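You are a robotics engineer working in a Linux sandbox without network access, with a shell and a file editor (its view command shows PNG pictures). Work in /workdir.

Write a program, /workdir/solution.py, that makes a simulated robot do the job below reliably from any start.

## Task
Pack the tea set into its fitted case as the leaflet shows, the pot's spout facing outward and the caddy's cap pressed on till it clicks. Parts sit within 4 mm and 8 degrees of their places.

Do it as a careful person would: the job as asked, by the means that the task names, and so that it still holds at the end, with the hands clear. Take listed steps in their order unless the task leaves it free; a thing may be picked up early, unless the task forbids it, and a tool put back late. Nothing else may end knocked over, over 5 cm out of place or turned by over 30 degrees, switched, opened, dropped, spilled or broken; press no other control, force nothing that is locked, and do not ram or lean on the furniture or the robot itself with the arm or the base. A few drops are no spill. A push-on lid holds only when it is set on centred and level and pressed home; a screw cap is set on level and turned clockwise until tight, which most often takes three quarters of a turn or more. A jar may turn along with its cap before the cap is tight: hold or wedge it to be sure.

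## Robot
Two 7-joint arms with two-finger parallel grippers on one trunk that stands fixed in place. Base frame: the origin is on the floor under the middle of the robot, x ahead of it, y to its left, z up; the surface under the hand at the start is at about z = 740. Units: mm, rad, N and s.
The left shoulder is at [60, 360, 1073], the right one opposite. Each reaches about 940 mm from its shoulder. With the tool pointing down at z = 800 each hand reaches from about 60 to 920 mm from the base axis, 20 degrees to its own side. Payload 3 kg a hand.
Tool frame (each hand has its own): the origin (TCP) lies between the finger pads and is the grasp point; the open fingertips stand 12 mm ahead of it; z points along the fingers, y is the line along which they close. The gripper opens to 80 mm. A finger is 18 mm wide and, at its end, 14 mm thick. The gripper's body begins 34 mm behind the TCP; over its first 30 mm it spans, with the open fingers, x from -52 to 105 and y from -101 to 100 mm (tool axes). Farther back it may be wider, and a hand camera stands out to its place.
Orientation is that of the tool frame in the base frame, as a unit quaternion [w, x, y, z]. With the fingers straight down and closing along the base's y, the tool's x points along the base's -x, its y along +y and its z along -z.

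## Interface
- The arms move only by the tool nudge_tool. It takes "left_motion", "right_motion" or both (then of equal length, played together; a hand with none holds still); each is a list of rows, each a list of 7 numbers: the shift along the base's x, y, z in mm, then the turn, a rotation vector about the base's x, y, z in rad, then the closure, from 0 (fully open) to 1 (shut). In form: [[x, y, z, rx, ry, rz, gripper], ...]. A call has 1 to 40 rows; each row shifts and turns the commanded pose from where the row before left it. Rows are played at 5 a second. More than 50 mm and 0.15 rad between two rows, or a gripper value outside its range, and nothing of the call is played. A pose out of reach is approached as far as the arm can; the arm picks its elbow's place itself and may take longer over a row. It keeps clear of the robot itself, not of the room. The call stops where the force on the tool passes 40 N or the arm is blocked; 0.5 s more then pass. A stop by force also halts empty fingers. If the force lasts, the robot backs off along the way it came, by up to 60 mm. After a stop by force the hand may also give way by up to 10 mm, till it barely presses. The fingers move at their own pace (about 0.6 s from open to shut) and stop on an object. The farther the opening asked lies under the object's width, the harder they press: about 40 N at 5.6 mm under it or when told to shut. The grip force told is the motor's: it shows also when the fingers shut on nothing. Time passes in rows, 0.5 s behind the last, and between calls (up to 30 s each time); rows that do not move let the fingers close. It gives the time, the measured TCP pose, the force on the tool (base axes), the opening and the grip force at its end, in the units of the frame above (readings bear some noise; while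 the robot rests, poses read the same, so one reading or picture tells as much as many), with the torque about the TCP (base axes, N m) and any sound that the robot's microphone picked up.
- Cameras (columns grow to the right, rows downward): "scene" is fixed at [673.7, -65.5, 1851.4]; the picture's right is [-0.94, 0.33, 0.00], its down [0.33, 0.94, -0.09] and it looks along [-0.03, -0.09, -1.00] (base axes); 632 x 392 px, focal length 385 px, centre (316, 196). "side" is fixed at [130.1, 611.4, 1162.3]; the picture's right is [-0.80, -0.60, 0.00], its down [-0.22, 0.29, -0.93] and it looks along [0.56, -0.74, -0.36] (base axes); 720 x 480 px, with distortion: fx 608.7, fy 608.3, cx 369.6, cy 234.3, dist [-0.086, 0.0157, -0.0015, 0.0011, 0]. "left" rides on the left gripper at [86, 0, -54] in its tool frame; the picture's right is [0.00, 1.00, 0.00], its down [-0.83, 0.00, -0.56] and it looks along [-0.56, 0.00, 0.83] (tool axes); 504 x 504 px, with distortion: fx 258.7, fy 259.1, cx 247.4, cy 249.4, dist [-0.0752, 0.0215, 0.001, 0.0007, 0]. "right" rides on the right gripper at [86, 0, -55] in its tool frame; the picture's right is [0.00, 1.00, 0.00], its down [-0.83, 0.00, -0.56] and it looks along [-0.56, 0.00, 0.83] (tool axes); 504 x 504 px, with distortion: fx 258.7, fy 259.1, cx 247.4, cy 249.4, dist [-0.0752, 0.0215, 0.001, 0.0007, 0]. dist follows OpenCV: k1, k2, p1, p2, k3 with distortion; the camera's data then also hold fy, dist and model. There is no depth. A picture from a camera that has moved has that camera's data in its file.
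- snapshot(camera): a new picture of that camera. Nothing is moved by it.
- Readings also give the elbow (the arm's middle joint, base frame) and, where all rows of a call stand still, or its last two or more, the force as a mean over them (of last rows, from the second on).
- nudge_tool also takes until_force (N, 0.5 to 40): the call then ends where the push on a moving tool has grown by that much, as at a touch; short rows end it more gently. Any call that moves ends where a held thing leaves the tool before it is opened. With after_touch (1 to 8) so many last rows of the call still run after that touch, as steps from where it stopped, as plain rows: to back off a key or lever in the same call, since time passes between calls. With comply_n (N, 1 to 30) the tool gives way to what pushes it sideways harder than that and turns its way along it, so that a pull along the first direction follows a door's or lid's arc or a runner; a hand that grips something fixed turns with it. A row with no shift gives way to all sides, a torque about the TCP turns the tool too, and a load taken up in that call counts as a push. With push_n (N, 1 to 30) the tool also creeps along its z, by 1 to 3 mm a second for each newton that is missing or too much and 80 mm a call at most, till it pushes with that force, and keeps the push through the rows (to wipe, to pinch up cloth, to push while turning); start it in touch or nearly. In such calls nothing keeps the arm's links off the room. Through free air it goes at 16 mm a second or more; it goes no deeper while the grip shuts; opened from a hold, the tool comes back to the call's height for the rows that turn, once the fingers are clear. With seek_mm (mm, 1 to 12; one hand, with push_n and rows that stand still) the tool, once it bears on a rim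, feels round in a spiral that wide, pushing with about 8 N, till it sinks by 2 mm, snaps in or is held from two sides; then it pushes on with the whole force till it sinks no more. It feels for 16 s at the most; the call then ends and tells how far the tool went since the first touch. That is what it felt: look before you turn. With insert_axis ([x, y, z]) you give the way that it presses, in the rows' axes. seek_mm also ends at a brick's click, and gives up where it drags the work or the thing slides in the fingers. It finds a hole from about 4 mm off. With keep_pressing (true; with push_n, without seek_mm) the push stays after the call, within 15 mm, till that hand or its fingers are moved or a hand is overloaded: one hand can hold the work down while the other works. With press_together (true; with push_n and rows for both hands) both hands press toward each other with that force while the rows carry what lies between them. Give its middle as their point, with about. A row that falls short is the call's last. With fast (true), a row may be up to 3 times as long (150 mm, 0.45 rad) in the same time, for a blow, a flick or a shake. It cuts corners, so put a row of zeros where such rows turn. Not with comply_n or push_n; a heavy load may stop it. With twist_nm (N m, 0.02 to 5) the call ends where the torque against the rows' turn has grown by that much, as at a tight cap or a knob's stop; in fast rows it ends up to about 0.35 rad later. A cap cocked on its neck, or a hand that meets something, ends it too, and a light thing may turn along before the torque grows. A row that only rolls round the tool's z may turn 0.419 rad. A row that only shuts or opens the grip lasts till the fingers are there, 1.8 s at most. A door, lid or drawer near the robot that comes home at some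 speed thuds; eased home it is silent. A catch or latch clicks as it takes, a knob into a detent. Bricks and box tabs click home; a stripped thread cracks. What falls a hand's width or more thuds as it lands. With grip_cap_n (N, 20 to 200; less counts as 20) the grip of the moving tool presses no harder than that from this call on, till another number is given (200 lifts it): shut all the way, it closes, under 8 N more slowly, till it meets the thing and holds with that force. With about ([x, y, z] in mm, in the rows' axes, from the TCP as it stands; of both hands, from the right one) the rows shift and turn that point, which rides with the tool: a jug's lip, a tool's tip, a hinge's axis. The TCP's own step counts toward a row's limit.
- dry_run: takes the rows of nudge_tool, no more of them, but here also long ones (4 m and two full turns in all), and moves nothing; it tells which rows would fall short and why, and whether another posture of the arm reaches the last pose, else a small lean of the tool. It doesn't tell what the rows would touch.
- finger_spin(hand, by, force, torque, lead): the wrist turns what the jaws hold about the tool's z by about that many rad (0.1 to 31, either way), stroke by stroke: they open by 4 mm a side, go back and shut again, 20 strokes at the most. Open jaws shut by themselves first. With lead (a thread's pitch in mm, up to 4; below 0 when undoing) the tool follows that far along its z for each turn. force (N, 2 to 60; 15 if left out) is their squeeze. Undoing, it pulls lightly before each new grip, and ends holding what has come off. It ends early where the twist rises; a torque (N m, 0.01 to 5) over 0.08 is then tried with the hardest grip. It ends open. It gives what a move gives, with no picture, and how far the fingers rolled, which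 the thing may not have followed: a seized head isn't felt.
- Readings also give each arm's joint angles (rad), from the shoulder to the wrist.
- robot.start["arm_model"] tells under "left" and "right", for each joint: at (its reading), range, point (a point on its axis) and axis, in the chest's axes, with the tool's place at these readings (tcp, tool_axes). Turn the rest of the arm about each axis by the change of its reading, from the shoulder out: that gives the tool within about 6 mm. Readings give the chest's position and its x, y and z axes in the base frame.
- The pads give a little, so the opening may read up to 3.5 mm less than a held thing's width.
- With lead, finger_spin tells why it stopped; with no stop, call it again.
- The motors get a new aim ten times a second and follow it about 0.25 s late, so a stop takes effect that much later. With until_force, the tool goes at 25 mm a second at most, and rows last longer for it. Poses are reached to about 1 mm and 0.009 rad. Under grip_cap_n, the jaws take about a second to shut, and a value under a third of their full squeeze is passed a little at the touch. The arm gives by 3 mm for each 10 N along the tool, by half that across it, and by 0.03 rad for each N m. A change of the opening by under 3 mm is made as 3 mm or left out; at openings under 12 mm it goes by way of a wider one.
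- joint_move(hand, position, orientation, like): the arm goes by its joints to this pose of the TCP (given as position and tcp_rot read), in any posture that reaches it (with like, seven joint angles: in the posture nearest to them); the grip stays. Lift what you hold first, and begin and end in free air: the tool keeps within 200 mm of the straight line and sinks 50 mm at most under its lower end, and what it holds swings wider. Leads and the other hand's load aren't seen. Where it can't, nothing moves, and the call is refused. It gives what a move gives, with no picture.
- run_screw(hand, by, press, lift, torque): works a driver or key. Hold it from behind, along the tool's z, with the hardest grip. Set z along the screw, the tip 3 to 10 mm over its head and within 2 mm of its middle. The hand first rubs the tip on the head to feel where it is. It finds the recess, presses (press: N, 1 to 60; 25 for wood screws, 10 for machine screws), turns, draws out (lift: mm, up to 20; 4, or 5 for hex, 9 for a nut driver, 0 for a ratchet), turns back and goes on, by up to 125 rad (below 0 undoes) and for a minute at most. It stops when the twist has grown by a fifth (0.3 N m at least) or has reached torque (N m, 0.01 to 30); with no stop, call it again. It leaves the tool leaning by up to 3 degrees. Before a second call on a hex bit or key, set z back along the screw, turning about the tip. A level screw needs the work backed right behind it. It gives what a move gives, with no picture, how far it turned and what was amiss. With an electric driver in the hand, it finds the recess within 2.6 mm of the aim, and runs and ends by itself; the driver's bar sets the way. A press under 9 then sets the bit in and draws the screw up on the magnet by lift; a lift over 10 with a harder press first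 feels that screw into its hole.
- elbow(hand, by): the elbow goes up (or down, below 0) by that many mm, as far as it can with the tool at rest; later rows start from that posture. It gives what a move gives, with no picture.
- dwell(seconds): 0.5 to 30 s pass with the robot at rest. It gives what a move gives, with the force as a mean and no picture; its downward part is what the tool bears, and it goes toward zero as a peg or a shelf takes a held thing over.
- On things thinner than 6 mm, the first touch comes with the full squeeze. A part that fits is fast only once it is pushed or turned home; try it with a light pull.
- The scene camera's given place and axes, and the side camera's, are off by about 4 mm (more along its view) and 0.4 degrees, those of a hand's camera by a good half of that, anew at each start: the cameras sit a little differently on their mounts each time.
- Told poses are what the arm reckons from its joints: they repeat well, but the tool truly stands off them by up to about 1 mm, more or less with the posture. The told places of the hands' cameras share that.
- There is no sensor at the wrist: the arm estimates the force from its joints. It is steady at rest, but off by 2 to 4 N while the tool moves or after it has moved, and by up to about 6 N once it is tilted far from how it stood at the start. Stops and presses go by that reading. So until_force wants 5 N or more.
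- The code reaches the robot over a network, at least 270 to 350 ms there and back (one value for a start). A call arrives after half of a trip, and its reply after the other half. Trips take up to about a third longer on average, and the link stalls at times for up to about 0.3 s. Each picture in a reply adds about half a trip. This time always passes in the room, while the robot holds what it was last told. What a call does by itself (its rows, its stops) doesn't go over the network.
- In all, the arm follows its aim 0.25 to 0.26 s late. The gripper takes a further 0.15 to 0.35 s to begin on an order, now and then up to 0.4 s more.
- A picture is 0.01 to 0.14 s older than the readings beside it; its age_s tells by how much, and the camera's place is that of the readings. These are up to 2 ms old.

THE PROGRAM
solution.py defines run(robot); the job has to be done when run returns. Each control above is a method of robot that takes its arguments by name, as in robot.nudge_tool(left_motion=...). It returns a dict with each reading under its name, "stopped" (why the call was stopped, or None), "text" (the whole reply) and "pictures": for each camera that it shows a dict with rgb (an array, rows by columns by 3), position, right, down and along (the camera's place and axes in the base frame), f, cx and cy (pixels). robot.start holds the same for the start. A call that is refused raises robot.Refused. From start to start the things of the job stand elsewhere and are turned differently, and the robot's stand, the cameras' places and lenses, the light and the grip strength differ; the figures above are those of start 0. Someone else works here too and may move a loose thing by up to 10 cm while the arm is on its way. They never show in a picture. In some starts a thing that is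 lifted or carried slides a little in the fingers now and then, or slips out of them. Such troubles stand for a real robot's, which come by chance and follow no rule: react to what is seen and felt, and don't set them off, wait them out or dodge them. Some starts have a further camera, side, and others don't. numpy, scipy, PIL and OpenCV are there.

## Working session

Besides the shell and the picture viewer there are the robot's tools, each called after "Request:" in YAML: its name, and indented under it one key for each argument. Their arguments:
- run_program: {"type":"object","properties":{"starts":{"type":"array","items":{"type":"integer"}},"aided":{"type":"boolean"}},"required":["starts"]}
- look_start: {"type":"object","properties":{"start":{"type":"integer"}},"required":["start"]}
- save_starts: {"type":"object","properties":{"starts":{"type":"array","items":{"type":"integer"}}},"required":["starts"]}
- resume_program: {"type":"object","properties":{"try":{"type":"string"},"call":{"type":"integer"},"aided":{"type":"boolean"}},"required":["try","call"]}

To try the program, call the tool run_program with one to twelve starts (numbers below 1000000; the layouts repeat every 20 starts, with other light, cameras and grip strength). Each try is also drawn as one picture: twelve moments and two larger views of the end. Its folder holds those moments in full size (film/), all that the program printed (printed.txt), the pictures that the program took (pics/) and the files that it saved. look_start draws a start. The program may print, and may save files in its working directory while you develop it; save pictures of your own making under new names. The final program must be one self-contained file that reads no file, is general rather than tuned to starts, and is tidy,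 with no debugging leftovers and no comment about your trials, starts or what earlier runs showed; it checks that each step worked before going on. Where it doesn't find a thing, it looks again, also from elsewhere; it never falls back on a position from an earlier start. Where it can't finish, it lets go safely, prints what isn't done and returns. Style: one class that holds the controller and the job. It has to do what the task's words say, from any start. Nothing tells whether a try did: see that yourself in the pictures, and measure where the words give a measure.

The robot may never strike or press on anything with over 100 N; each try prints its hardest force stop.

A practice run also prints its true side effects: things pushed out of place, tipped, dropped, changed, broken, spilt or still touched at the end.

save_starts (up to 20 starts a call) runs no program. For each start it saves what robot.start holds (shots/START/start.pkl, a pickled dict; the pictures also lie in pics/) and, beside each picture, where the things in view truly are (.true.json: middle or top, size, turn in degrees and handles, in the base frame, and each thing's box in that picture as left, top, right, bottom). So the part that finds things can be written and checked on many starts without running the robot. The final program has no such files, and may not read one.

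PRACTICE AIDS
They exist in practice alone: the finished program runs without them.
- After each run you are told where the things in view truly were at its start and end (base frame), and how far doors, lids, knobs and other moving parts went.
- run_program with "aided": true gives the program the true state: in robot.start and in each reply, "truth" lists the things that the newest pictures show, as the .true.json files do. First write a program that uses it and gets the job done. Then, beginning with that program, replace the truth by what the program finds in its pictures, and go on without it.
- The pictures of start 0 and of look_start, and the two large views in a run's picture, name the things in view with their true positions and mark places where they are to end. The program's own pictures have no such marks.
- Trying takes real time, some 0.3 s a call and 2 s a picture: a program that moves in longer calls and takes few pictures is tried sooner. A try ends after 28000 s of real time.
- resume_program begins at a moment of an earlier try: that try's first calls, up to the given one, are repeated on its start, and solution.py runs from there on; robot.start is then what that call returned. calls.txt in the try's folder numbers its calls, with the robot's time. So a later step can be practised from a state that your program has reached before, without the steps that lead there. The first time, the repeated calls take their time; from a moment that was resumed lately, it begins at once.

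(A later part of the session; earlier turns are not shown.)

```bash
cd /workdir && cmp solution.py final_054.py && echo SAME && python3 -m py_compile solution.py && wc -l solution.py && grep -nE "open\(|imread|np\.load|pickle|imwrite|truth|\.save\(" solution.py; grep -nE "^(class|def|import|from) " solution.py; ls -d */ | tail -20
```

```text
SAME
2002 solution.py
6:from functools import cache
7:from itertools import islice, product
8:from types import SimpleNamespace as Record
10:import cv2
11:import numpy as np
12:from scipy.spatial import cKDTree
13:from scipy.spatial.transform import Rotation
20:def pose(position=(0, 0, 0), rotation=None):
28:def turn(axis, degrees):
32:def carry(frame, points):
36:def inverse(frame):
40:def twisted(frame, twist):
45:def raised(frame, height):
49:def twist_between(start, end):
53:def displacement(start, end):
59:def unit(vectors):
63:def angle_between(a, b):
69:def ring(radius, count=40):
74:def oblong(half_x, half_y):
78:def rounded(half_x, half_y, radius):
85:def stack(levels):
91:def lathe(profile):
95:def bar(sections):
102:def tube(path, paint):
113:def subdivide(starts, ends, step):
123:def solid(*pieces):
157:def hidden(shape, eye, points):
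169:def outline(shape, eye):
189:def jug_shape():
196:def tongs_shape():
204:def brush_shape():
244:def traits(hold, reach, rests, symmetry=ROUND, azimuths=range(0, 360, 15), lookalikes=((0, 180),)):
283:def step(kind, place, seat, depth, yaw=0, onto=None):
301:def depth_in(polygon, points):
307:def depth_in_pockets(points):
311:def plate(border, holes, paint, step):
337:def hand_boxes(narrow, wide):
349:def box_corners(boxes):
355:def make_view(picture, tool, camera, gap, foam):
377:def camera_pose(picture):
382:def project(view, points):
393:def sample(image, pixels):
398:def contrast(tensor, normals):
405:def sureness(strengths):
409:def match_edges(view, points, tangents, reach):
427:def look_up(image, pixels):
432:def in_sight(view, points, blockers):
452:def edges_in_sight(view, shape, frame, blockers):
461:def edge_equations(view, shape, frame, numbers, weights, reach):
469:def fit(shape, frame, views, spread, reaches, blockers=(), expected=None, axes=np.eye(3)):
490:def align_case(case, view):
503:def calibrate(views, case, doubt):
551:def tint(rgb):
556:def likeness(tints, paint):
561:def facing_skin(shape, eye, count):
568:def tints_of(view, shape, frame, blockers, count):
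575:def support(shape, frame, views, blockers=(), odds=1.0):
593:def best_plate(shape, paint, frames, views):
606:def match_case(case, views):
614:def spot_case(view):
626:def find_bench(case, views):
637:def standing(kind, rotation):
644:def likely_poses(kind, fallen):
663:def template(kind, direction):
675:def evidence(view, plain):
685:def match_templates(view, maps, kind, frames, steps):
704:def proposals(views, plain, kinds, spots, bench, fallen):
730:def middle_of(part):
734:def tilt_of(frame):
738:def best_views(views, point, count):
745:def floor(bench, points):
750:def depth_in_case(bench, points):
754:def on_table(bench, point):
758:def ground(bench, points):
763:def spots_round(bench, centre, reach):
772:def tipped_to(frame, tilt, centre):
778:def nearest_rest(kind, tilt):
782:def rested(kind, frame, bench):
790:def refine(kind, frame, views, blockers, bench, reaches=(5, 4, 3, 2, 1.5, 1.5)):
802:def lookalikes(kind, frame):
809:def polish(part, views, blockers, bench):
827:def fit_at_goal(kind, goal, views, blockers):
843:def lip_turn(view, jug):
852:def overlaps(part, others):
865:def without_bench(view, bench):
877:def search(wanted, views, spots, known, bench, fallen=False):
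933:def other_hand(hand):
937:def from_shoulder(hand, point):
941:def heading_of(hand, tool):
950:def lean_of(tool):
954:def path(hand, start, end, stride, swing=0.12):
968:def looking(camera, tilt, heading, mount):
974:def strain(hand, tool):
986:def walls(border, heights):
992:def obstacles(bench, parts):
999:def clearance(tool, boxes, cloud):
1011:def headroom(tool, boxes, bench):
1017:def crowding(tool, boxes, cloud, bench, least):
1024:def crossing_height(start, end):
1030:def at_least(tool, height):
1034:def route(hand, start, end, boxes, cloud, bench, stride):
1044:def between_pads(kind, tool, margin=0):
1050:def fits_round(kind, tool, width):
1055:def packing_grips(kind):
1068:def relay_grips(part, rolls):
1091:def end_grips(kind, end):
1100:def uprighted(kind, grip):
1113:def squared(grip, planned):
1120:def pick_options(part, grips, hands, cloud, bench):
1139:def letting_go(tool, width, cloud, bench, highest=5):
1148:def plans(picks, goals, cloud, bench, way):
1166:def spins(kind, goal, count=24):
1172:def free_spots(part, goal, cloud, bench):
1188:def packing_plans(picks, kind, goal, cloud, bench):
1193:def direct_plans(part, goal, hands, cloud, bench):
1199:def set_down_plans(picks, part, goal, cloud, bench):
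1217:def reaching_in(hand, tool):
1222:def passing_plans(part, _goal, hands, cloud, bench):
1230:def relay_plans(part, goal, hands, cloud, bench):
1257:class TeaSetPacker:
2001:def run(robot):
__pycache__/
dev/
pics/
runs/
shots/
src/
src_010/
src_024/
src_027/
src_035/
src_042/
src_043/
src_045/
src_049/
src_053/
start0/
view/
```

```bash
cd /workdir && grep -nE "#" solution.py | grep -iE "start [0-9]|trial|earlier run|run [0-9]|debug|todo|seed" ; grep -n "print(" solution.py; sed -n 1,60p solution.py
```

```text
1909:        print(f'The {part.kind} no longer sits right.')
1942:                print('The jug has turned under the sieve.')
1982:            print(f'Setback: {trouble}.')
1996:            print(f'Not packed: {", ".join(left)}.')
1998:            print('The tea set is packed' + (', but the last look at it failed.' if self.inspection_due else '.'))
"""Packs the tea set into its fitted case in the order of the leaflet.

Lengths are in mm and poses are 4 x 4 matrices in the base frame. The parts and the case are found by
fitting their shapes to the edges in the hand cameras' pictures.
"""
from functools import cache
from itertools import islice, product
from types import SimpleNamespace as Record

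import cv2
import numpy as np
from scipy.spatial import cKDTree
from scipy.spatial.transform import Rotation

X, Y, Z = np.eye(3)


# ---------------------------------------------------------------- poses

def pose(position=(0, 0, 0), rotation=None):
    matrix = np.eye(4)
    matrix[:3, 3] = position
    if rotation is not None:
        matrix[:3, :3] = rotation
    return matrix


def turn(axis, degrees):
    return Rotation.from_rotvec(np.radians(degrees) * np.asarray(axis, float)).as_matrix()


def carry(frame, points):
    return np.asarray(points, float) @ frame[:3, :3].T + frame[:3, 3]


def inverse(frame):
    return pose(-frame[:3, :3].T @ frame[:3, 3], frame[:3, :3].T)


def twisted(frame, twist):
    """The frame shifted by twist[:3] and turned about its own origin by twist[3:]."""
    return pose(frame[:3, 3] + twist[:3], Rotation.from_rotvec(twist[3:]).as_matrix() @ frame[:3, :3])


def raised(frame, height):
    return pose(height * Z) @ frame


def twist_between(start, end):
    return np.r_[end[:3, 3] - start[:3, 3], Rotation.from_matrix(end[:3, :3] @ start[:3, :3].T).as_rotvec()]


def displacement(start, end):
    """How far, at the most, a point of a small part moves between two of its poses."""
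    twist = twist_between(start, end)
    return np.linalg.norm(twist[:3]) + 30 * np.linalg.norm(twist[3:])


def unit(vectors):
    return vectors / (np.linalg.norm(vectors, axis=-1, keepdims=True) + 1e-12)
```

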